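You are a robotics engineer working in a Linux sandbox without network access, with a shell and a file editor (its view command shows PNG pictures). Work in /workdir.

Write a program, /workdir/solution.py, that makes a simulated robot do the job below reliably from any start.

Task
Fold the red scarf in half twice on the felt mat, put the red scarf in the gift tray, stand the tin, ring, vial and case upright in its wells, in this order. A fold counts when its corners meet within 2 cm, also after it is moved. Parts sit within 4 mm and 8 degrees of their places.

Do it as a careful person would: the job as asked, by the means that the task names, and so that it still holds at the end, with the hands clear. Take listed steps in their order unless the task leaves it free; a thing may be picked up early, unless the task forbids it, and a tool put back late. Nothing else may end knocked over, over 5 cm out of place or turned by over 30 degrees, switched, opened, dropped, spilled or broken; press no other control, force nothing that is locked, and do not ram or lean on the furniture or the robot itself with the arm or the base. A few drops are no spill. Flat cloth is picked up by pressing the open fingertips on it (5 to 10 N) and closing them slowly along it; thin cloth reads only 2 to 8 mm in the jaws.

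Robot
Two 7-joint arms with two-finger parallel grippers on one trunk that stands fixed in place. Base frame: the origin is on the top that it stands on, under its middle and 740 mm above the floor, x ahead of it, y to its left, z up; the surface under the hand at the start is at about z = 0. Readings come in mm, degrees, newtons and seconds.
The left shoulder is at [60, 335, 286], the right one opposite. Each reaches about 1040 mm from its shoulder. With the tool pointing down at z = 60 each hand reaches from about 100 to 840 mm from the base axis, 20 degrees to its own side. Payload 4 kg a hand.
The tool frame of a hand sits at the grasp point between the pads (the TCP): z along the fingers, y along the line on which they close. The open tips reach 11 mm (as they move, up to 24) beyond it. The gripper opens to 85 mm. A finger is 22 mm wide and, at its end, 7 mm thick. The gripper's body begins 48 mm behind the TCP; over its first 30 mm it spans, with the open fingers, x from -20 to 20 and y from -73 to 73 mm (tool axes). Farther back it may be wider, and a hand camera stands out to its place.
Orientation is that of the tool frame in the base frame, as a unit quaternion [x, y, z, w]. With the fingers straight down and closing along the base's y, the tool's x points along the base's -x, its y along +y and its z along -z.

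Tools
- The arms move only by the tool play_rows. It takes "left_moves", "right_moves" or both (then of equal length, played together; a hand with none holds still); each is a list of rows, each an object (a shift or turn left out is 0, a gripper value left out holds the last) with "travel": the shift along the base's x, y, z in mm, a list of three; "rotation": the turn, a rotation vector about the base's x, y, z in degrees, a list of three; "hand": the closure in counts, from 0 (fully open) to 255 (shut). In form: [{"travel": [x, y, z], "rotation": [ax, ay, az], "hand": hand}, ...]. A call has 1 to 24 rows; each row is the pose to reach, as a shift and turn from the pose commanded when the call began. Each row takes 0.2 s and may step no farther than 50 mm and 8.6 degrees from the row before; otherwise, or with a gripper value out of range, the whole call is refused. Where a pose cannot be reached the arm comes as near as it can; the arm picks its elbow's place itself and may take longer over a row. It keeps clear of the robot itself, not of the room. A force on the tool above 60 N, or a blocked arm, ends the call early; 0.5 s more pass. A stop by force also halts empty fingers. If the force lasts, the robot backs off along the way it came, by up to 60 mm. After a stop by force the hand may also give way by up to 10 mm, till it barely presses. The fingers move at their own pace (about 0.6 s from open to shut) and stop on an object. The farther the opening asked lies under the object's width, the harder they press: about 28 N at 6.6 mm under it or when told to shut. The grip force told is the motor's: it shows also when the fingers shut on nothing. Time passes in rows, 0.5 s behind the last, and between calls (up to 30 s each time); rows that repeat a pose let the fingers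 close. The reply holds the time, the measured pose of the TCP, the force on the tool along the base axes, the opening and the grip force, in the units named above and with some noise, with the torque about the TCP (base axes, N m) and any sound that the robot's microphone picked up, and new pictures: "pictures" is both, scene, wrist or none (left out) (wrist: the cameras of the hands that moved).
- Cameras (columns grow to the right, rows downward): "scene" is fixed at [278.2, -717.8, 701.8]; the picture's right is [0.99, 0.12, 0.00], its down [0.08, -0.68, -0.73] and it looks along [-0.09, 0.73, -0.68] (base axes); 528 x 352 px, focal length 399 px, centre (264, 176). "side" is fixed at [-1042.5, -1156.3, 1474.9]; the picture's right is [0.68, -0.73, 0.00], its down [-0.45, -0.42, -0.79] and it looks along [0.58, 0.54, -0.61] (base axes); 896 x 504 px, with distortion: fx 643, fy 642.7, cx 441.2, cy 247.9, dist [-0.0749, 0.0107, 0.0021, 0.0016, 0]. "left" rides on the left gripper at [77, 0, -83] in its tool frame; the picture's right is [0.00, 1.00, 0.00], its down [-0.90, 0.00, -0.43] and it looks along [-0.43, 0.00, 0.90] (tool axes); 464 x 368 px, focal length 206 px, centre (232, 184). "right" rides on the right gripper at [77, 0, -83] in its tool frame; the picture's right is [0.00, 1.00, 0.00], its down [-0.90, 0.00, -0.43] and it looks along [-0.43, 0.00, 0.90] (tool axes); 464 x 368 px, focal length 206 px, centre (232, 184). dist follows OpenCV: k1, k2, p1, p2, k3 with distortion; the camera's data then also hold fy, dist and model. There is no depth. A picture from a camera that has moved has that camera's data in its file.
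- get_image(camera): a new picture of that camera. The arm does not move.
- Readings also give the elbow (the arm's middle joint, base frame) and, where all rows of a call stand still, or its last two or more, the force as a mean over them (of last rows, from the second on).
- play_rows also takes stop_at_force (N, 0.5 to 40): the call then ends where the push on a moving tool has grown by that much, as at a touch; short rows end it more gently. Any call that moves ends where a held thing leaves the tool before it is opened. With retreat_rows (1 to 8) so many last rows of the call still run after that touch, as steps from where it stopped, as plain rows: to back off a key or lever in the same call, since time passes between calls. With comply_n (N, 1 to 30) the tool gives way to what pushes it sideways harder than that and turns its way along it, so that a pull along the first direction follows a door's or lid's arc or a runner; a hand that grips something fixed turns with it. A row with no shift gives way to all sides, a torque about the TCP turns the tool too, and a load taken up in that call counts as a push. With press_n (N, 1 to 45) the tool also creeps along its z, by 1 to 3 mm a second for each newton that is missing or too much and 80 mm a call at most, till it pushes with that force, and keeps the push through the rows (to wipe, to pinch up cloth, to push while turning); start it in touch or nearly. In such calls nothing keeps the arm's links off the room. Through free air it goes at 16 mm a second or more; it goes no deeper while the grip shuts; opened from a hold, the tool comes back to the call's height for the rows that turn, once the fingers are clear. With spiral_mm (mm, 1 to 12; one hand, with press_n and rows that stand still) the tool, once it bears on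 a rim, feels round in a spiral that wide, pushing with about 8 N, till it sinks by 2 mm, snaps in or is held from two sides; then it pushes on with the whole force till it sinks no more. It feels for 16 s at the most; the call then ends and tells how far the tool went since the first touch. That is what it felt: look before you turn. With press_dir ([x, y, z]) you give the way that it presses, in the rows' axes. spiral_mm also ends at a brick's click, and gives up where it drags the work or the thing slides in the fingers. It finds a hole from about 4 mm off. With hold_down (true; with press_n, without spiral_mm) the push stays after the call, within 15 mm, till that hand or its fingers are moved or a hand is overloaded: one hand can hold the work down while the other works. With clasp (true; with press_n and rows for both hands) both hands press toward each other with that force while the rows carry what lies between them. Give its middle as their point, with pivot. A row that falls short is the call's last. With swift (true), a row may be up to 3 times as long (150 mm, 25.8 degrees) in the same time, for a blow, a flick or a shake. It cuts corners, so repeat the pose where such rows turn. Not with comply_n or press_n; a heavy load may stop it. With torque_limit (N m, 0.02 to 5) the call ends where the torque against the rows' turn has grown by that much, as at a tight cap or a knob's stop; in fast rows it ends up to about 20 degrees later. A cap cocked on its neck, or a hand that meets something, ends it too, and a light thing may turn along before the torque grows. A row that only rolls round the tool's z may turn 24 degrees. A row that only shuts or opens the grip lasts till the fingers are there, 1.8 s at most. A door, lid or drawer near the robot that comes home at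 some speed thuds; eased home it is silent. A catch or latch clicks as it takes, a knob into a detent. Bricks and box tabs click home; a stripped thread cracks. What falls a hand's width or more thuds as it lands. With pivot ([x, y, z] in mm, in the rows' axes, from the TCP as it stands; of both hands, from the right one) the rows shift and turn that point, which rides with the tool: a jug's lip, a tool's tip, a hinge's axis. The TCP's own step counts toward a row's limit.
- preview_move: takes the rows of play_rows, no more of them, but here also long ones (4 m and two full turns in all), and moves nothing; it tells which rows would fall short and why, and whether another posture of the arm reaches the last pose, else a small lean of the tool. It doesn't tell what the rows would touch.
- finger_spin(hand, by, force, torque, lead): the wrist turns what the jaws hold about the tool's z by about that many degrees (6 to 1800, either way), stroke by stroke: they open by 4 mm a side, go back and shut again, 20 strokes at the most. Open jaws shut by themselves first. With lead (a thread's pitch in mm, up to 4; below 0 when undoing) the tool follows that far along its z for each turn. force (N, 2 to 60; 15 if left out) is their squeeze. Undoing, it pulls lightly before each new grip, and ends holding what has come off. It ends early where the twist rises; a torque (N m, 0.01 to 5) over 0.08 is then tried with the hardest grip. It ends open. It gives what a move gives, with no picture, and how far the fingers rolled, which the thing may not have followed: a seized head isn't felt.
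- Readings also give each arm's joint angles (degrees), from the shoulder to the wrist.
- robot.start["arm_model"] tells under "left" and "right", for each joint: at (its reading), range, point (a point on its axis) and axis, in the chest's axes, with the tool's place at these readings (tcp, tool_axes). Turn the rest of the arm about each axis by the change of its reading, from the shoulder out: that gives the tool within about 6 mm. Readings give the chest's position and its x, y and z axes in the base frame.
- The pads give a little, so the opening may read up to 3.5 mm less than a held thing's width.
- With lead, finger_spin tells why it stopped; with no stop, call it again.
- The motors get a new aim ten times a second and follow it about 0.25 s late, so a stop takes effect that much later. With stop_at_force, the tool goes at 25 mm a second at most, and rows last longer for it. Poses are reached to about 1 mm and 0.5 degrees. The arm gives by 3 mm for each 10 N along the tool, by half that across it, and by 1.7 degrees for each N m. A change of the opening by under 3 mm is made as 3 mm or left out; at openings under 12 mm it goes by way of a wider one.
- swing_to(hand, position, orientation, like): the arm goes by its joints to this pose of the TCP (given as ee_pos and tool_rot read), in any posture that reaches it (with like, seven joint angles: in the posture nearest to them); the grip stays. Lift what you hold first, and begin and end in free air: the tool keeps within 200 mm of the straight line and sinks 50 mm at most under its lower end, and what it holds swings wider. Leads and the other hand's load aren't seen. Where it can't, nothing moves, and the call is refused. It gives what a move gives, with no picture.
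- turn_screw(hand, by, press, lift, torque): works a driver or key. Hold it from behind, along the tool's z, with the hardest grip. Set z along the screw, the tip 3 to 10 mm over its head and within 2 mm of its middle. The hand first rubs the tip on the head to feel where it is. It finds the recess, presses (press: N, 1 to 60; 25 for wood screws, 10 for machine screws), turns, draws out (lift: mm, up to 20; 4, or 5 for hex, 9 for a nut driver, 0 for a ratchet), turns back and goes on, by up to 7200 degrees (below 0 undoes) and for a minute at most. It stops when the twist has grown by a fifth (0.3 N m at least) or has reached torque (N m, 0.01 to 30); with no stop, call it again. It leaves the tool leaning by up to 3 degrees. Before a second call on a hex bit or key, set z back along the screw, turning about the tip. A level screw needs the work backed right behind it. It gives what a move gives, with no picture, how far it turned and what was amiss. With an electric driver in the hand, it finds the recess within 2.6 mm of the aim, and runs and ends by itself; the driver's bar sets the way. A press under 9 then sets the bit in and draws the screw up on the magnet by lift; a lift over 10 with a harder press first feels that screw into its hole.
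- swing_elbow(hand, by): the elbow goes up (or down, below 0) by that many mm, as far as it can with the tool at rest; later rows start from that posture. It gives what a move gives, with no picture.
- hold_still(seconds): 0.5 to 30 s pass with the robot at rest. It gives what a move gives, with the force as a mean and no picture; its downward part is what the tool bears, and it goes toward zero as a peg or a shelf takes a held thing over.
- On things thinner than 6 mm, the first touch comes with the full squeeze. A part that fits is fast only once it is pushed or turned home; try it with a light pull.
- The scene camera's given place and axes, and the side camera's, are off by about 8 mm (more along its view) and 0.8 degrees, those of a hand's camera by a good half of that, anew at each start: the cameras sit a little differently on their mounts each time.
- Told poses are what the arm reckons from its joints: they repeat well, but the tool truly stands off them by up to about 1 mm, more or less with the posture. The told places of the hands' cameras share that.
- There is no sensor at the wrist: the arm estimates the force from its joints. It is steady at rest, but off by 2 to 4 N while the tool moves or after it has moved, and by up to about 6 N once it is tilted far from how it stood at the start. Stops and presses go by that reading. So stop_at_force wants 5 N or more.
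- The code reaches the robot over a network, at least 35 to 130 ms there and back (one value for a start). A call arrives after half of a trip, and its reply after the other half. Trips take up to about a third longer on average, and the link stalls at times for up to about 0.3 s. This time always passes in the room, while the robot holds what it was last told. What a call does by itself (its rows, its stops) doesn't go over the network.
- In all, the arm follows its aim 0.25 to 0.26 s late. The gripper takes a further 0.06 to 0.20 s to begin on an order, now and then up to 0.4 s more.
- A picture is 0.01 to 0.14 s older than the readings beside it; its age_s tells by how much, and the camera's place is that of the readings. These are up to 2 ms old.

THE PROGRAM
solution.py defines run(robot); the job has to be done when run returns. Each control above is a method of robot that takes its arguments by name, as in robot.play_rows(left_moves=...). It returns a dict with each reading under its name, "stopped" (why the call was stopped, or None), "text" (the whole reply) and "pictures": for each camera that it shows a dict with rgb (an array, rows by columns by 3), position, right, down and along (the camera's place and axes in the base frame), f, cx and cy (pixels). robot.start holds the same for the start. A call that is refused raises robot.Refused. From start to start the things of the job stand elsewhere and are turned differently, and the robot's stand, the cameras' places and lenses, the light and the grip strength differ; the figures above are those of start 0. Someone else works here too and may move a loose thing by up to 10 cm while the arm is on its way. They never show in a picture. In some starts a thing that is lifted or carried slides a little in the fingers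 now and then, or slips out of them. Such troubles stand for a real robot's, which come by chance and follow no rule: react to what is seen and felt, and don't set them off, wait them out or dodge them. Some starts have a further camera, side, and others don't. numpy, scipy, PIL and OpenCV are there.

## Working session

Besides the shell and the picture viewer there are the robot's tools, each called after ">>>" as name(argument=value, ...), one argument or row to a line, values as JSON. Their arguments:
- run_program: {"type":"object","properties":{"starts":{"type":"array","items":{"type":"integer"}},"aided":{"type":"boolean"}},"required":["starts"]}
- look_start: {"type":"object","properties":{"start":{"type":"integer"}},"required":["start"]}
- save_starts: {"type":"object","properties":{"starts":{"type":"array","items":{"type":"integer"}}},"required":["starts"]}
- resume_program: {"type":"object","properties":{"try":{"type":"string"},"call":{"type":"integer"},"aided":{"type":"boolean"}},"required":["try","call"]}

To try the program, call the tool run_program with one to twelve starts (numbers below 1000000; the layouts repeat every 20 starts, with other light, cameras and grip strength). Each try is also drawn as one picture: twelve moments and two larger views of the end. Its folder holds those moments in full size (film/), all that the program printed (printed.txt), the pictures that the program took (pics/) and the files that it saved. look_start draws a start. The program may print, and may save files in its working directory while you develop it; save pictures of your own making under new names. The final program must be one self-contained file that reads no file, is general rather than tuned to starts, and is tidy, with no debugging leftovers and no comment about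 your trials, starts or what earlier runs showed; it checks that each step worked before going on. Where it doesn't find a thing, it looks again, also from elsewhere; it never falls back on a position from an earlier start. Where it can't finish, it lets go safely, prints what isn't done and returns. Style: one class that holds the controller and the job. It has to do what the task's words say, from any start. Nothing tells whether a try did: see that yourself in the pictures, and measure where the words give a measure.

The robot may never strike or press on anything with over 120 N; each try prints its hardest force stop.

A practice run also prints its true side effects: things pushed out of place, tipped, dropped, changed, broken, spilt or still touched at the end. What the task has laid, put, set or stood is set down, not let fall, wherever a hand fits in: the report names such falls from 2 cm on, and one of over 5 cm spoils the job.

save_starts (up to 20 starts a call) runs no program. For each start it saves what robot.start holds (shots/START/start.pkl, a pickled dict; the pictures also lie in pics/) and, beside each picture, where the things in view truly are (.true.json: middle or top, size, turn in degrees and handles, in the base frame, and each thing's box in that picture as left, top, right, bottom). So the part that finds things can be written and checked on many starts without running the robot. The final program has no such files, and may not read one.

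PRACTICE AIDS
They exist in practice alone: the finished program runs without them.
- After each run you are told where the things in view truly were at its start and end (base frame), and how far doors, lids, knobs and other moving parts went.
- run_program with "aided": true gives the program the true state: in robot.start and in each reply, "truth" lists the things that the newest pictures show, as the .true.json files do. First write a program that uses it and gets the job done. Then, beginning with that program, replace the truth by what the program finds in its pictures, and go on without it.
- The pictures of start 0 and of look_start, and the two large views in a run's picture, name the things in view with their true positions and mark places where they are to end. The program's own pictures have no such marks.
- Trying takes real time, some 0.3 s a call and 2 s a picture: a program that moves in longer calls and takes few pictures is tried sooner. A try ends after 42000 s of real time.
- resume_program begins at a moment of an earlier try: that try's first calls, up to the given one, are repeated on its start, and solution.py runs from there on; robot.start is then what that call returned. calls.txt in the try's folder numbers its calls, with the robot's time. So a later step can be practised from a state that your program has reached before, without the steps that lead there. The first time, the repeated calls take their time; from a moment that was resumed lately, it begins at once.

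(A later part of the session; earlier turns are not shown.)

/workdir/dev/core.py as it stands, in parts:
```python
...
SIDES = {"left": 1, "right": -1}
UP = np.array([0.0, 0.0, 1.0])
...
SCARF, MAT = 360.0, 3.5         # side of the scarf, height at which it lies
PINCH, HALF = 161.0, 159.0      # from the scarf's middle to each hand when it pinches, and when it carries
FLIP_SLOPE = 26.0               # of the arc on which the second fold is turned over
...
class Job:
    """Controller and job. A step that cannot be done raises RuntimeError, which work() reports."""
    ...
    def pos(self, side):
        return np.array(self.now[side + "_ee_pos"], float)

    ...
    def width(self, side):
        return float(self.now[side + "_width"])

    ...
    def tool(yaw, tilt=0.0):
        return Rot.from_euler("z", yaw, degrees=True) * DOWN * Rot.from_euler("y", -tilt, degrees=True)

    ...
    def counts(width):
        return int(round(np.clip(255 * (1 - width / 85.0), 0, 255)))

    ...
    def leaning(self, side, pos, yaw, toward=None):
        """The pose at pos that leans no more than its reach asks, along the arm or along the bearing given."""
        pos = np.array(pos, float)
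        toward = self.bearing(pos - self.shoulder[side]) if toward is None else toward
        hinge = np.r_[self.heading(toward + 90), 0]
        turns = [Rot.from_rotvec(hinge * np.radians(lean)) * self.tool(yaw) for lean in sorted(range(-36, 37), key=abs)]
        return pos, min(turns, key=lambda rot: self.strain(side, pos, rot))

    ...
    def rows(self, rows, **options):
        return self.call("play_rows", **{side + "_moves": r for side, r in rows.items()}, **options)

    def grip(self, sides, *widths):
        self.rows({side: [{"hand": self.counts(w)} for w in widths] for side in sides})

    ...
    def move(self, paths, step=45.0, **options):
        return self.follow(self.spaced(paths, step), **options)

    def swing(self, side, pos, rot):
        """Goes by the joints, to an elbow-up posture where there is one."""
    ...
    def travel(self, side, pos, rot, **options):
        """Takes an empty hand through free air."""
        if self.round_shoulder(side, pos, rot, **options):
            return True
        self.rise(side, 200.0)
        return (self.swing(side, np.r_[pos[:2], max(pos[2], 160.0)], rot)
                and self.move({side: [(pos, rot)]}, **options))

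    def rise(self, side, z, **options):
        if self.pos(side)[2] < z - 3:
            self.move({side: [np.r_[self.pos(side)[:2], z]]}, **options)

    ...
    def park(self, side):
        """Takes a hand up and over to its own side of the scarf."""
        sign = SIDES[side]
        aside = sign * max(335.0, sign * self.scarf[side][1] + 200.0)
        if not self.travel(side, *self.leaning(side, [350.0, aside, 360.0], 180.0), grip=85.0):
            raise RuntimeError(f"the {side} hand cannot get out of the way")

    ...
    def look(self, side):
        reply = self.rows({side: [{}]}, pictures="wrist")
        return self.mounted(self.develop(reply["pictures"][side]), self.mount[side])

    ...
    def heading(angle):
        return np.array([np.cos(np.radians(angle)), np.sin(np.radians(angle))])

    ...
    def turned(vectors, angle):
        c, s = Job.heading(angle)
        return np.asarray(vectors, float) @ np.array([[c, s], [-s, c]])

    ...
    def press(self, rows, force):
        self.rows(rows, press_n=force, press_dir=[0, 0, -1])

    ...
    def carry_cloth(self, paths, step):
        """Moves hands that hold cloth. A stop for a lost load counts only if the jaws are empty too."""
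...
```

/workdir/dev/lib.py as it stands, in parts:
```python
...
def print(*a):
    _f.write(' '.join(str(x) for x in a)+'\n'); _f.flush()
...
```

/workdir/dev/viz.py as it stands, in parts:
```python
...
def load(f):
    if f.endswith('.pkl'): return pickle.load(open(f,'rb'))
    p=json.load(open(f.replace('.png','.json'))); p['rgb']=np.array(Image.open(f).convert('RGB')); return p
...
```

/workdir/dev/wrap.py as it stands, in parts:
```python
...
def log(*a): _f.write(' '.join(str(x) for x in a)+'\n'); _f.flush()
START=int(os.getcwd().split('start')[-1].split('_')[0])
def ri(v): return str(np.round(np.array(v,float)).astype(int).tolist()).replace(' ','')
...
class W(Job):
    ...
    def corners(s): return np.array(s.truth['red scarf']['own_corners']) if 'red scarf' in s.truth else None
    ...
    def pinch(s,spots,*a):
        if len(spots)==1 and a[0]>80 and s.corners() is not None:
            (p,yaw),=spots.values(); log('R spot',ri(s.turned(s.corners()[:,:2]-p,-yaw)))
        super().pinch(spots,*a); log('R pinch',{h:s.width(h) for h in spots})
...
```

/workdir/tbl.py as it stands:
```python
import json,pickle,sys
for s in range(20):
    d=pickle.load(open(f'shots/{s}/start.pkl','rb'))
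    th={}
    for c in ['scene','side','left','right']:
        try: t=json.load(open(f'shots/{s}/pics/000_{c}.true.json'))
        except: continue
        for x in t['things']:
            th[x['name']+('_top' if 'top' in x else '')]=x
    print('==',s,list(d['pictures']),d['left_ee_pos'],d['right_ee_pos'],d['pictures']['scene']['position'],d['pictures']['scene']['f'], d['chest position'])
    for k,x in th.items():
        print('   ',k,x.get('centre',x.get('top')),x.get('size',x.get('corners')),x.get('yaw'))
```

```bash
cd /workdir && cat dev/p4_parts.py; cat dev/wrap.py; cat dev/build.py
```

```text
    # ------------------------------------------------------------------ handling the parts

    def measure_wells(self):
        for _ in range(2):
            above = self.within("right", self.insert[:2] + self.turned([30, 0], self.insert[5]), 240, 640)
            views = list(filter(None, [self.view_from("right", above, 130.0, yaw + self.insert[5]) for yaw in (270, 180)]))
            if views:
                pose, support = self.fit(views, "insert", self.snap(views[-1], "insert", self.insert, 12)[0])
                if support > 0.6:
                    self.insert = pose
                    return
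            self.find_tray()
        raise RuntimeError("the wells cannot be made out")

    def well(self, name):
        return self.insert[:2] + self.turned([PARTS[name][2], 0], self.insert[5])

    def note_parts(self, view):
        """Notes where the parts that are not in the tray yet stand in this view."""
        found = {name: self.find_part(view, name) for name in PARTS if name not in self.done}
        self.loose.update({name: pose for name, pose in found.items() if pose is not None})

    def search(self, name):
        """Looks at the table round the tray, from one place after the other, until the part shows."""
        self.loose.pop(name, None)
        for offset in ((120, -70), (-60, -110), (260, -110), (60, 90), (-200, -80), (330, 60)):
            point = self.within("right", self.insert[:2] + self.turned(offset, self.insert[5]), 320, 600)
            if np.linalg.norm(point) > 230:
                view = self.view_from("right", point, 330.0, 180.0 + self.bearing(point - self.shoulder["right"][:2]))
                if view:
                    self.note_parts(view)
                if name in self.loose:
                    return
        raise RuntimeError(f"the {name} is not in sight")

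    def holding(self, name, foot, yaw, tilt):
        """The pose of the hand that holds a part with its foot here: the fingers leave its lowest 10 mm free."""
        rot = self.tool(yaw, tilt)
        c, s = self.heading(abs(tilt))
        return foot + (10.5 + 11 * s + 8 * c) * UP - (self.tip(PARTS[name][0]) - 8) * rot.apply(UP), rot

    def crowding(self, name, pos, rot):
        """How near the open hand comes to the other parts, the tray and the robot's own posts; 0 when clear."""
        half = PARTS[name][0] / 2 + OPEN_BY / 2 + 4
        balls = np.array([[x, s * half, 14, 5] for x in (-7, 7) for s in (-1, 1)]
                         + [[0, s * 55, -62, 24] for s in (-1, 1)] + [[84, s * 12, -86, 16] for s in (-1, 1)], float)
        spots = pos + rot.apply(balls[:, :3])
        posts = [(pose[:2], PARTS[other][0] * (0.7 if other == "case" else 0.5), PARTS[other][1])
                 for other, pose in self.loose.items() if other != name]
        posts += [(self.shoulder["right"][:2], 55, 400), (self.chest[:2], 60, 900)]
        gaps = [np.maximum(np.linalg.norm(spots[:, :2] - place, axis=1) - radius, spots[:, 2] - top)
                for place, radius, top in posts]
        x, y = self.turned(spots[:, :2] - self.insert[:2], -self.insert[5]).T
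        gaps.append(np.max([np.abs(x) - 109, np.abs(y - 107) - 150, spots[:, 2] - 30], 0))
        return float(np.clip(10 + balls[:, 3] - np.min(gaps, 0), 0, None).sum())

    def plan(self, name, pose, ruled_out):
        """Yaw at the part, yaw at the well and the tilt kept between them, so that the part stays upright."""
        def awkward(foot, yaw, tilt):
            pos, rot = self.holding(name, foot, yaw, tilt)
            twist = (yaw - self.bearing(self.wrist("right", pos, rot))) % 360
            return 10 * (self.strain("right", pos, rot) + max(0, abs(twist - 180) - 160))

        seat = np.r_[self.well(name), WELL_FLOOR]
        plans = []
        for tilt in range(0, 37, 3):
            drop = min((self.insert[5] + a for a in (180, 0)), key=lambda yaw: awkward(seat, yaw, tilt))
            for yaw in (pose[5] + np.arange(0, 360, 90) if name == "case" else np.arange(0, 360, 15)):
                if all(abs((yaw - other + 180) % 360 - 180) > 20 for other in ruled_out):
                    cost = (tilt + awkward(seat, drop, tilt) + awkward(pose[:3], yaw, tilt)
                            + 3 * self.crowding(name, *self.holding(name, pose[:3], yaw, tilt))
                            + 6 * abs(self.heading(yaw - self.insert[5])[0]) + 0.01 * abs(yaw % 360 - 200))
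                    plans.append((cost, yaw, drop, tilt))
        if not plans:
            raise RuntimeError(f"the hand cannot get at the {name}")
        return min(plans)[1:]

    def approach(self, name):
        """Comes down over a part, look by look, following it if it is moved. Gives the grasp that fits."""
        ruled_out, plan, planned, level = [], None, None, 0
        for _ in range(16):
            if name not in self.loose:
                self.rise("right", 200.0)
                self.search(name)
                level = 0
            pose = self.loose[name]
            if plan is None or np.linalg.norm(pose[:2] - planned[:2]) > 8:
                plan, planned = self.plan(name, pose, ruled_out), pose
            yaw, drop, tilt = plan
            yaw += (pose[5] - planned[5] + 45) % 90 - 45
            pos, rot = self.holding(name, pose[:3], yaw, tilt)
            if level == len(HOVERS):
                return pose, yaw, drop, tilt
            self.rise("right", pos[2] + HOVERS[level])
            if not self.travel("right", pos + HOVERS[level] * UP, rot, grip=PARTS[name][0] + OPEN_BY):
                ruled_out.append(yaw)
                plan, level = None, 0
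                continue
            view = self.look("right")
            seen = self.find_part(view, name, pose)
            if seen is None:
                del self.loose[name]
                continue
            self.loose[name] = seen
            moved = np.linalg.norm(seen[:2] - pose[:2])
            level = level + 1 if moved < (8 if level == 0 else 2.5) else 0 if moved > 8 else level
        raise RuntimeError(f"the {name} does not keep still")

    def in_hand(self, name, offset, yaw):
        """Measures the held part. Gives its foot in the tool's frame, or None if it is gone."""
        view = self.look("right")
        if self.width("right") < PARTS[name][0] - 5:
            return None
        expected = np.r_[self.pos("right") + self.ori("right").apply(offset), 0, 0, yaw]
        pose, support = self.fit([view], name, self.snap(view, name, expected, 8)[0])
        self.report(name, view, expected, pose, support)
        return offset

    def report(self, *args):
        pass

    def pick(self, name):
        """Grips a part and lifts it. Gives its foot in the tool's frame and the hand's turn at the well, or None."""
        width = PARTS[name][0]
        pose, yaw, drop, tilt = self.approach(name)
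        pos, rot = self.holding(name, pose[:3], yaw, tilt)
        self.move({"right": [(pos + (HOVERS[-1] - 4) * UP, rot)]})
        if self.move({"right": [(pos, rot)]}, step=6.0, stop_at_force=8.0):
            self.grip(["right"], width - 7)
            if abs(self.width("right") - width + 1.5) < 3.5:
                offset = self.ori("right").inv().apply(pose[:3] - self.pos("right")) * (1, 0, 1)
                self.move({"right": [pos + CARRY * UP]}, step=20.0)
                del self.loose[name]
                offset = self.in_hand(name, offset, yaw)
                if offset is not None:
                    return offset, self.tool(drop, tilt), drop
        self.grip(["right"], width + OPEN_BY)
        self.rise("right", pos[2] + HOVERS[0])
        return None

    def seat(self, name, offset, rot, yaw):
        """Carries the held part over its well and sets it in. Tells whether it went down to the well's floor."""
        def hand(z):
            return np.r_[self.well(name), z] - rot.apply(offset), rot

        def foot():
            return (self.pos("right") + self.ori("right").apply(offset))[2]

        if not self.round_shoulder("right", *hand(CARRY)):
            return False
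        self.move({"right": [hand(INSERT_TOP + 22)]})
        offset = self.in_hand(name, offset, yaw)
        if offset is None:
            return False
        self.move({"right": [hand(INSERT_TOP + 4)]})
        self.move({"right": [hand(WELL_FLOOR - 1.5)]}, step=2.0, stop_at_force=6.0)
        if foot() > INSERT_TOP - 4:
            self.rows({"right": [{}] * 3}, press_n=10.0, press_dir=[0, 0, -1], spiral_mm=4.0)
        return foot() < INSERT_TOP - 4

    def seated(self, name, view):
        """Whether a part stands in its well in this view."""
        home = np.r_[self.well(name), WELL_FLOOR, 0, 0, self.insert[5]]
        pose, support = self.fit([view], name, self.snap(view, name, home, 4)[0])
        self.report(name, view, home, pose, support)
        return support > 0.35 and np.linalg.norm(pose[:2] - home[:2]) < 3.5

    def stand(self, name):
        for _ in range(5):
            held = self.pick(name)
            if held is None:
                continue
            went_in = self.seat(name, *held)
            self.grip(["right"], PARTS[name][0] + 8)
            self.move({"right": [self.pos("right") + 25 * UP]}, step=10.0)
            self.rise("right", 115.0)
            if self.seated(name, self.look("right")) and went_in:
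                return
        raise RuntimeError(f"the {name} does not stand in its well")

    # ------------------------------------------------------------------ the job

    def let_go(self):
        """Sets down whatever a hand still holds, opens the jaws and lifts the hands."""
        for side in SIDES:
            try:
                if self.now[side + "_grip_force"] > 5 and self.width(side) > 0.25:
                    self.move({side: [np.r_[self.pos(side)[:2], 30.0]]}, step=10.0, stop_at_force=8.0)
                self.grip([side], min(85.0, self.width(side) + 25))
                self.rise(side, 200.0)
            except self.robot.Refused as refusal:
                print(f"The {side} hand could not be cleared: {refusal}")

    def work(self):
        try:
            self.survey()
            crease, angle = self.fold_once()
            self.done.append("first fold")
            corner = self.fold_again(crease, angle)
            self.done.append("second fold")
            self.stow_scarf(corner, angle)
            self.done.append("scarf in the tray")
            self.measure_wells()
            for name in PARTS:
                self.stand(name)
                self.done.append(name)
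            self.rise("right", 220.0)
            print("The scarf lies folded in the tray and the four parts stand in their wells.")
        except (RuntimeError, self.robot.Refused) as trouble:
            self.let_go()
            missing = [step for step in ("first fold", "second fold", "scarf in the tray", *PARTS)
                       if step not in self.done]
            print(f"Stopped: {trouble}. Not done: {', '.join(missing)}.")


def run(robot):
    Job(robot).work()
"""Logging subclass for practice runs; the truth is only written down, never used."""
import os,time,pickle,sys,traceback,numpy as np
from PIL import Image
import core
from core import *
_f=open('log.txt','w')
def log(*a): _f.write(' '.join(str(x) for x in a)+'\n'); _f.flush()
START=int(os.getcwd().split('start')[-1].split('_')[0])
def ri(v): return str(np.round(np.array(v,float)).astype(int).tolist()).replace(' ','')
def r1(v): return str(np.round(np.array(v,float),1).tolist()).replace(' ','')
NAMES=dict(tin='hair pin tin',ring='wooden scarf ring',vial='glitter vial',case='brooch case')
SKIP={'call','rows','follow','move','press','grip','travel','round_shoulder','swing','rise','view_from','look','carry_cloth','<listcomp>','<dictcomp>','<genexpr>'}
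class W(Job):
    n=0
    def __init__(s,robot):
        super().__init__(robot); s.truth={}; s.note(robot.start); s.last={}
    def note(s,o):
        for x in o.get('truth',[]) or []: s.truth[x['name']+('_top' if 'top' in x else '')]=dict(x,n=s.n)
    def tag(s):
        f=sys._getframe(2)
        while f.f_code.co_name in SKIP: f=f.f_back
        return f.f_code.co_name
    def call(s,name,**k):
        t=time.time(); s.n+=1; tag=s.tag()
        try: o=super().call(name,**k)
        except s.robot.Refused as e:
            log(f'[{s.n} {tag} {name}] REFUSED',e); raise
        line=f"[{s.n} {tag} {name.replace('play_rows','')}] r{time.time()-t:.0f} t={o.get('clock')}"
        for h in SIDES:
            if h+'_moves' in k or k.get('hand')==h: line+=f" {h[0]}{r1(o[h+'_ee_pos'])} F{ri(o[h+'_contact_force'])} w{o[h+'_width']} g{o[h+'_grip_force']:.0f} q{ri(o[h+'_joint angles'])}"
        s.note(o)
        for x in o.get('truth',[]) or []:
            if x['name']=='red scarf': d=f" S{ri(x['own_corners'])} top{x['top_z']:.0f} op{x['lies_open']}"
            elif x['name'] in NAMES.values() or (x['name']=='gift tray' and 'centre' in x): d=f" {x['name'].split()[-1]}{ri(x['centre'])}y{x['yaw']:.0f}t{x['tilt']:.0f}"
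            else: continue
            if s.last.get(x['name'])!=d: line+=d; s.last[x['name']]=d
        log(line,*[l for l in o['text'].split('\n') if not l.startswith(('clock','left_','right_','chest','left joints allow','right joints allow','left mean','right mean','picture'))])
        for cam,p in (o.get('pictures') or {}).items():
            f=f'v{s.n:03d}_{tag}_{cam}'; Image.fromarray(np.asarray(p['rgb'],np.uint8)).save(f+'.png')
            pickle.dump({**{a:b for a,b in p.items() if a!='rgb'},'ee':o.get(cam+'_ee_pos'),'rot':o.get(cam+'_tool_rot'),'w':o.get(cam+'_width'),'truth':s.truth,'mount':s.mount.get(cam),'insert':s.insert,'done':list(s.done)},open(f+'.pkl','wb'))
        return o
    def corners(s): return np.array(s.truth['red scarf']['own_corners']) if 'red scarf' in s.truth else None
    def spread(s,name):
        C=s.corners()
        if C is None: return
        t=s.truth['red scarf']; D=max(np.linalg.norm(C[i]-C[j]) for i in range(4) for j in range(i))
        log('R',name,ri(C[:,:2]-C[:,:2].mean(0)),'z',ri(C[:,2]),'max',round(D),'top',round(t['top_z']),'op',t['lies_open'])
    def study_scarf(s,side,views):
        super().study_scarf(side,views); log('R scarf',side,r1(s.scarf[side]),'mount',r1(s.mount[side]))
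    def pinch(s,spots,*a):
        if len(spots)==1 and a[0]>80 and s.corners() is not None:
            (p,yaw),=spots.values(); log('R spot',ri(s.turned(s.corners()[:,:2]-p,-yaw)))
        super().pinch(spots,*a); log('R pinch',{h:s.width(h) for h in spots})
    def fold_once(s):
        O,a=super().fold_once(); C=s.corners()
        if C is not None: log('R lay1',ri(C[:,:2]-O),'d',ri((C[0]-C[3])[:2]),ri((C[1]-C[2])[:2]))
        return O,a
    def flip_shift(s,far,near,*a):
        r=super().flip_shift(far,near,*a); log('R seen',r1(far),r1(near),'shift',r1(r)); return r
    def fold_again(s,*a):
        r=super().fold_again(*a); s.spread('flip'); return r
    def stow_scarf(s,*a):
        try: super().stow_scarf(*a)
        finally: s.spread('tray')
    def measure_wells(s):
        super().measure_wells(); log('R insert',r1(s.insert),s.truth.get('gift tray',{}).get('centre'))
    def plan(s,name,*a):
        r=super().plan(name,*a); log('R plan',name,ri(a[0][:2]),ri(r)); return r
    def report(s,name,view,expected,pose,support):
        t=s.truth.get(NAMES[name])
        log('R',sys._getframe(1).f_code.co_name,name,'seen',r1(pose-expected),round(support,2),*(['true',r1(np.array(t['centre'])-[0,0,PARTS[name][1]/2]-expected[:3]),'tilt',t['tilt'],'yaw',t['yaw']] if t else []))
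    def stand(s,name):
        try: super().stand(name)
        finally:
            t=s.truth.get(NAMES[name]); tr=s.truth.get('gift tray')
            if t and tr: log('R END',name,ri(np.array(t['centre'])-np.r_[np.array(tr['centre'][:2])+[PARTS[name][2],-107],8+PARTS[name][1]/2]),'tilt',t['tilt'],'yaw',t['yaw'])
    def let_go(s):
        log('R FAIL',traceback.format_exc().strip().split('\n')[-1]); super().let_go()
    def parts_only(s):
        try:
            s.survey(); s.measure_wells()
            for name in PARTS: s.stand(name); s.done.append(name)
            s.rise('right',220.)
        except (RuntimeError,s.robot.Refused) as e: s.let_go(); print(e)
import glob,os
d=os.path.dirname(os.path.abspath(__file__))
open(d+'/core.py','w').write(''.join(open(f).read() for f in sorted(glob.glob(d+'/p[0-9]_*.py'))))
```

```bash
cd /workdir
cat solution.py; ls; ls runs | tail -5; cat dev/tc.py; cat lg.py; python3 tbl.py 2>/dev/null | head -30; python3 - <<'E'
import json,glob
t=json.load(open(sorted(glob.glob('/workdir/shots/0/pics/*scene.true.json'))[0]))
for x in (t if isinstance(t,list) else t.get('things',t)): print(json.dumps(x)[:420])
E
```

```text
import sys; sys.path.insert(0,'/workdir/dev')
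from wrap import *
def run(robot):
    b=W(robot)
    b.parts_only() if START>=720 else b.work()
an.py
dev
lg.py
pics
pred.py
runs
sheet.py
shots
solution.py
start0
tbl.py
027_start726
027_start730
027_start737
027_start738
027_start9
import sys,re,glob,json,numpy as np
# time course of scarf corners in the transfer, along/across the diagonal, relative to the TCP
run=sys.argv[1]; only=sys.argv[2:]
for f in sorted(glob.glob(f'runs/{run}_start*/log.txt'),key=lambda f:int(f.split('start')[1].split('/')[0])):
    st=f.split('start')[1].split('/')[0]
    if only and st not in only: continue
    on=False; S=None; out=[]
    for l in open(f):
        m=re.search(r' S(\[\[.*?\]\]) top(\d+)',l)
        if m: S=np.array(json.loads(m[1])); top=m[2]
        if l.startswith('R flip'): on=True
        if l.startswith('R tray'): on=False
        p=re.search(r' r(\[.*?\]) F(\[.*?\]) w([\d.]+)',l)
        if on and m and p:
            P=np.array(json.loads(p[1])); d=S-P; u=np.array([-1,1])/2**.5; v=np.array([-1,-1])/2**.5
            D=max(np.linalg.norm(a-b) for a in S for b in S)
            out.append(f"  {l.split(']')[0][1:]:18s} z{P[2]:.0f} w{p[3]:5s} F{p[2]} a{np.round(d[:,:2]@u).astype(int)} l{np.round(d[:,:2]@v).astype(int)} z{S[:,2]} D{D:.0f} top{top}")
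    if out: print('==',st); print('\n'.join(out))
import sys,re,glob
run=sys.argv[1]; pat=sys.argv[2] if len(sys.argv)>2 else '.'; only=sys.argv[3:] 
for f in sorted(glob.glob(f'runs/{run}_start*/log.txt'),key=lambda f:int(f.split('start')[1].split('/')[0])):
    st=f.split('start')[1].split('/')[0]
    if only and st not in only: continue
    print('==',st)
    for l in open(f):
        if re.search(pat,l): print(re.sub(r' r\d+ t=[\d.]+','',re.sub(r' q\[[^\]]*\]','',l.rstrip()))[:330])
== 0 ['scene', 'right', 'left', 'side'] [426.1, 172.0, 248.2] [410.8, -207.2, 336.5] [ 278.2 -717.8  701.8] 399.2 [-0.0, -0.1, 285.8]
    red scarf [400.0, 353.0, 3.0] [[220.0, 533.0, 3.0], [220.0, 173.0, 3.0], [580.0, 173.0, 3.0], [580.0, 533.0, 3.0]] None
    felt mat_top [460.0, 373.0, 3.0] [580.0, 540.0] 90.0
    gift tray_top [292.0, -37.0, 4.0] [214.0, 212.0] 90.0
    hair pin tin [81.0, -224.0, 13.0] [50.0, 50.0, 25.0] -163.0
    wooden scarf ring [187.0, -309.0, 13.0] [32.0, 32.0, 26.0] 4.0
    glitter vial [101.0, -143.0, 21.0] [23.0, 23.0, 42.0] -26.0
    brooch case [392.0, -306.0, 15.0] [44.0, 44.0, 29.0] -133.0
    small wicker basket [504.0, -78.0, 20.0] [320.0, 170.0, 40.0] -91.0
    gift tray [292.0, -77.0, 15.0] [300.0, 218.0, 30.0] -90.0
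    bare hair stick [232.0, -446.0, 22.0] [13.0, 13.0, 179.0] -90.0
== 1 ['scene', 'right', 'left', 'side'] [450.3, 93.2, 244.2] [545.0, -363.7, 264.3] [ 407.1 -695.6  743.9] 416.0 [0.1, -0.0, 285.6]
    red scarf [400.0, 353.0, 3.0] [[220.0, 533.0, 3.0], [220.0, 173.0, 3.0], [580.0, 173.0, 3.0], [580.0, 533.0, 3.0]] None
    felt mat_top [460.0, 373.0, 3.0] [580.0, 540.0] 90.0
    gift tray_top [292.0, -37.0, 4.0] [214.0, 212.0] 90.0
    hair pin tin [217.0, -318.0, 13.0] [50.0, 50.0, 25.0] 50.0
    wooden scarf ring [302.0, -301.0, 13.0] [32.0, 32.0, 26.0] -33.0
    glitter vial [503.0, -315.0, 21.0] [23.0, 23.0, 42.0] 85.0
    brooch case [396.0, -309.0, 15.0] [44.0, 44.0, 29.0] -169.0
    small wicker basket [566.0, -109.0, 20.0] [320.0, 170.0, 40.0] -74.0
    hair stick pattern card [619.0, -645.0, 133.0] [420.0, 193.0, 265.0] -90.0
    gift tray [292.0, -77.0, 15.0] [300.0, 218.0, 30.0] -90.0
    bare hair stick [232.0, -522.0, 22.0] [13.0, 13.0, 179.0] -90.0
    stick rest [210.0, -485.0, 11.0] [115.0, 85.0, 22.0] -90.0
== 2 ['scene', 'right', 'left', 'side'] [371.9, -53.7, 243.8] [409.0, -523.0, 319.8] [-362.3 -921.5  917.7] 483.6 [-0.1, 0.1, 285.7]
    red scarf [400.0, 153.0, 3.0] [[220.0, 333.0, 3.0], [220.0, -27.0, 3.0], [580.0, -27.0, 3.0], [580.0, 333.0, 3.0]] None
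    felt mat_top [460.0, 173.0, 3.0] [580.0, 540.0] 90.0
    gift tray_top [292.0, -237.0, 4.0] [214.0, 212.0] 90.0
    hair pin tin [545.0, -533.0, 13.0] [50.0, 50.0, 25.0] -57.0
    wooden scarf ring [162.0, -542.0, 13.0] [32.0, 32.0, 26.0] -142.0
{"name": "red scarf", "centre": [400.0, 353.0, 3.0], "corners": [[220.0, 533.0, 3.0], [220.0, 173.0, 3.0], [580.0, 173.0, 3.0], [580.0, 533.0, 3.0]], "top_z": 3.0, "own_corners": [[220.0, 533.0, 3.0], [220.0, 173.0, 3.0], [580.0, 173.0, 3.0], [580.0, 533.0, 3.0]], "lies_open": 1.0, "box": [273, 78, 403, 149]}
{"name": "felt mat", "top": [460.0, 373.0, 3.0], "size": [580.0, 540.0], "yaw": 90.0}
{"name": "gift tray", "top": [292.0, -37.0, 4.0], "size": [214.0, 212.0], "yaw": 90.0}
{"name": "hair pin tin", "centre": [81.0, -224.0, 13.0], "size": [50.0, 50.0, 25.0], "yaw": -163.0, "tilt": 0, "foot_top_z": [0.0, 25.0], "box": [185, 238, 207, 264]}
{"name": "wooden scarf ring", "centre": [187.0, -309.0, 13.0], "size": [32.0, 32.0, 26.0], "yaw": 4.0, "tilt": 0, "foot_top_z": [0.0, 26.0], "box": [230, 280, 247, 301]}
{"name": "glitter vial", "centre": [101.0, -143.0, 21.0], "size": [23.0, 23.0, 42.0], "yaw": -26.0, "tilt": 0, "foot_top_z": [0.0, 42.0], "box": [205, 210, 216, 229]}
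{"name": "brooch case", "centre": [392.0, -306.0, 15.0], "size": [44.0, 44.0, 29.0], "yaw": -133.0, "tilt": 0, "foot_top_z": [0.0, 29.0], "box": [328, 279, 362, 316]}
{"name": "small wicker basket", "centre": [504.0, -78.0, 20.0], "size": [320.0, 170.0, 40.0], "yaw": -91.0, "tilt": 0, "foot_top_z": [0.0, 40.0], "box": [351, 159, 439, 270]}
{"name": "gift tray", "centre": [292.0, -77.0, 15.0], "size": [300.0, 218.0, 30.0], "yaw": -90.0, "tilt": 0, "foot_top_z": [0.0, 30.0], "box": [242, 157, 348, 267]}
{"name": "bare hair stick", "centre": [232.0, -446.0, 22.0], "size": [13.0, 13.0, 179.0], "yaw": -90.0, "tilt": 90, "foot_top_z": [15.0, 29.0]}
```

View /workdir/start0/pics/000_scene.png

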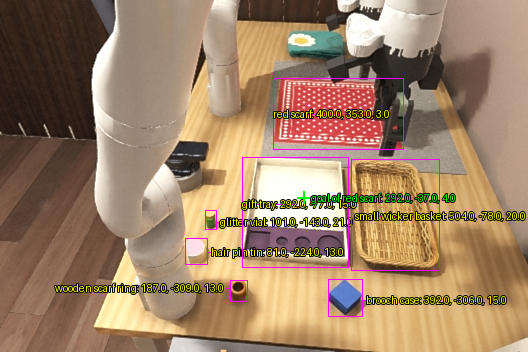

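```bash
cd /workdir && cat > dev/exp.py <<'E'
"""Cloth experiments with the truth as input."""
from wrap import *
class X(W):
    def setup(s):
        C=s.corners(); sq=np.r_[C[:,:2].mean(0),0.]; s.scarf={h:sq for h in SIDES}
        for h in SIDES: s.rise(h,250.,grip=85.)
        for h,sg in SIDES.items(): s.swing(h,*s.leaning(h,[380.,sq[1]+sg*200,250.],180.))
    def fold1(s,way=-1,hx=None):
        middle=s.scarf['left'][:2]; Y={'left':270. if way<0 else 90.,'right':270.}
        spots={h:(middle+[0,sg*PINCH],Y[h]+6) for h,sg in SIDES.items()}
        for h,(p,y) in spots.items(): s.travel(h,np.r_[p,130.],s.tool(y))
        empty=list(SIDES)
        for _ in range(3):
            s.pinch({h:spots[h] for h in empty},33.,42.,4.)
            empty=[h for h in SIDES if s.width(h)<1.]
            if not empty: break
            s.move({h:[s.pos(h)+25*UP] for h in empty}); s.grip(empty,33.)
        both=lambda W:{h:[s.leaning(h,np.r_[p+[0,sg*HALF],z],Y[h],90.) for p,z in W] for h,sg in SIDES.items()}
        hang=np.array([hx or (590. if way<0 else 310.),middle[1]+np.clip(100-middle[1],-25,110)])
        s.carry_cloth(both([(middle,100),(middle,235),((middle+hang)/2,235),(hang,235)]),35.)
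        s.rows({h:[{}]*5 for h in SIDES})
        d=np.array([way,0.])
        s.carry_cloth(both([(hang+d*r,z) for r,z in ((30,222),(55,190),(255,50),(280,36))]),25.)
        O=hang+d*280; C=s.corners(); log('R lay1',ri((C[:,:2]-O)*[-way,1]))
        return O
    def flip(s,O,way=-1,end=(0,2),slope=FLIP_SLOPE,rho=.9,dr=50.):
        at=lambda x,y,z:np.r_[O+[-way*x,y],z]
        s.grip(['right'],26.); s.move({'right':[at(-5,-HALF,110)]})
        s.travel('right',*s.leaning('right',np.r_[420,O[1]-HALF-300,240],180.))
        path=[]
        for ph in np.arange(1,13)/12:
            b,d=rho*HALF*np.sin(np.pi*ph),dr*ph
            a,u=b*s.heading(slope)+(d,.7*d)
            path.append((at(a+ph*end[0],HALF*np.cos(np.pi*ph)+ph*end[1],36+u),s.tool(270-180*ph if way<0 else 90+180*ph)))
        s.carry_cloth({'left':path+[at(end[0],end[1]-HALF,40)]},25.)
        s.grip(['left'],26.); s.move({'left':[s.pos('left')+70*UP,at(80,-60,190)]}); s.park('left')
        s.inward=135. if way<0 else 45.
        s.state('flip')
    def state(s,name,ref=None):
        C=s.corners(); t=s.truth['red scarf']; D=max(np.linalg.norm(a-b) for a in C for b in C)
        q=s.turned(C[:,:2]-(C[:,:2].mean(0) if ref is None else ref[:2]),-s.inward)
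        log('R',f'{name:7s}','D',round(D),'a',ri(q[:,0]),'l',ri(q[:,1]),'z',ri(C[:,2]),'top',round(t['top_z']),'w',s.width('right'))
    def tipspot(s):
        C=s.corners(); q=s.turned(C[:,:2],-s.inward)
        return s.turned([q[:,0].min(),q[:,1].mean()],s.inward),s.turned(q.mean(0),s.inward)
    def liftlay(s,yaw,pic=True):
        u=s.heading(s.inward); p=s.pos('right'); spot=p[:2]
        s.state('shut',p)
        s.move({'right':[np.r_[spot+u*5,45],np.r_[spot+u*35,75]]},step=20.)
        if pic: s.look('right')
        s.state('lifted',s.pos('right'))
        s.move({'right':[np.r_[spot+u*5,45],np.r_[spot-u*5,31]]},step=20.)
        s.grip(['right'],15,25,35); s.rise('right',110.)
        if pic: s.look('right')
        s.state('laid',s.pos('right'))
    def straddle(s,yaw,bite=20.,F=10.,stride=25.):
        tip,mean=s.tipspot(); u=s.heading(s.inward); spot=(tip+mean)/2+u*bite
        s.travel('right',np.r_[spot,110.],s.tool(yaw),grip=85.); s.state('before',spot)
        Job.pinch(s,{'right':(spot,yaw)},85.,F,stride); s.liftlay(yaw)
    def plough(s,yaw,w=55.,gap=5.,F=10.,stride=12.,adv=1.):
        tip,mean=s.tipspot(); u=s.heading(s.inward); spot=tip+u*(w/2-gap)
        s.travel('right',np.r_[spot,110.],s.tool(yaw),grip=w); s.state('before',spot)
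        z=MAT+1.5+s.tip(w)
        s.move({'right':[(np.r_[spot,z+a],s.tool(yaw)) for a in (30,1)]},grip=w)
        s.press({'right':[{}]*4},F)
        ws=np.linspace(w,12,max(1,round((w-10)/stride))+1)[1:]
        s.press({'right':[{'hand':s.counts(x),'travel':[*(adv*u*(w-x)/2),s.tip(x)-s.tip(w)]} for x in ws]},F)
        s.grip(['right'],0); s.liftlay(yaw)
E
cat > solution.py <<'E'
import sys; sys.path.insert(0,'/workdir/dev')
from exp import *
def run(robot):
    b=X(robot); k=(START-740)//20; b.setup()
    way=1 if k<5 else -1
    O=b.fold1(way); b.flip(O,way)
    if k<5: log('R E3'); b.straddle(225.)
    else:
        P=[dict(w=55),dict(w=55),dict(w=45),dict(w=45),dict(w=65,stride=25),dict(w=55,stride=25),dict(w=55,F=16)][k-5]; log('R E1',P); b.plough(225.,**P)
E
python3 -c "import ast;ast.parse(open('dev/exp.py').read())"
```

```text
(no output)
```

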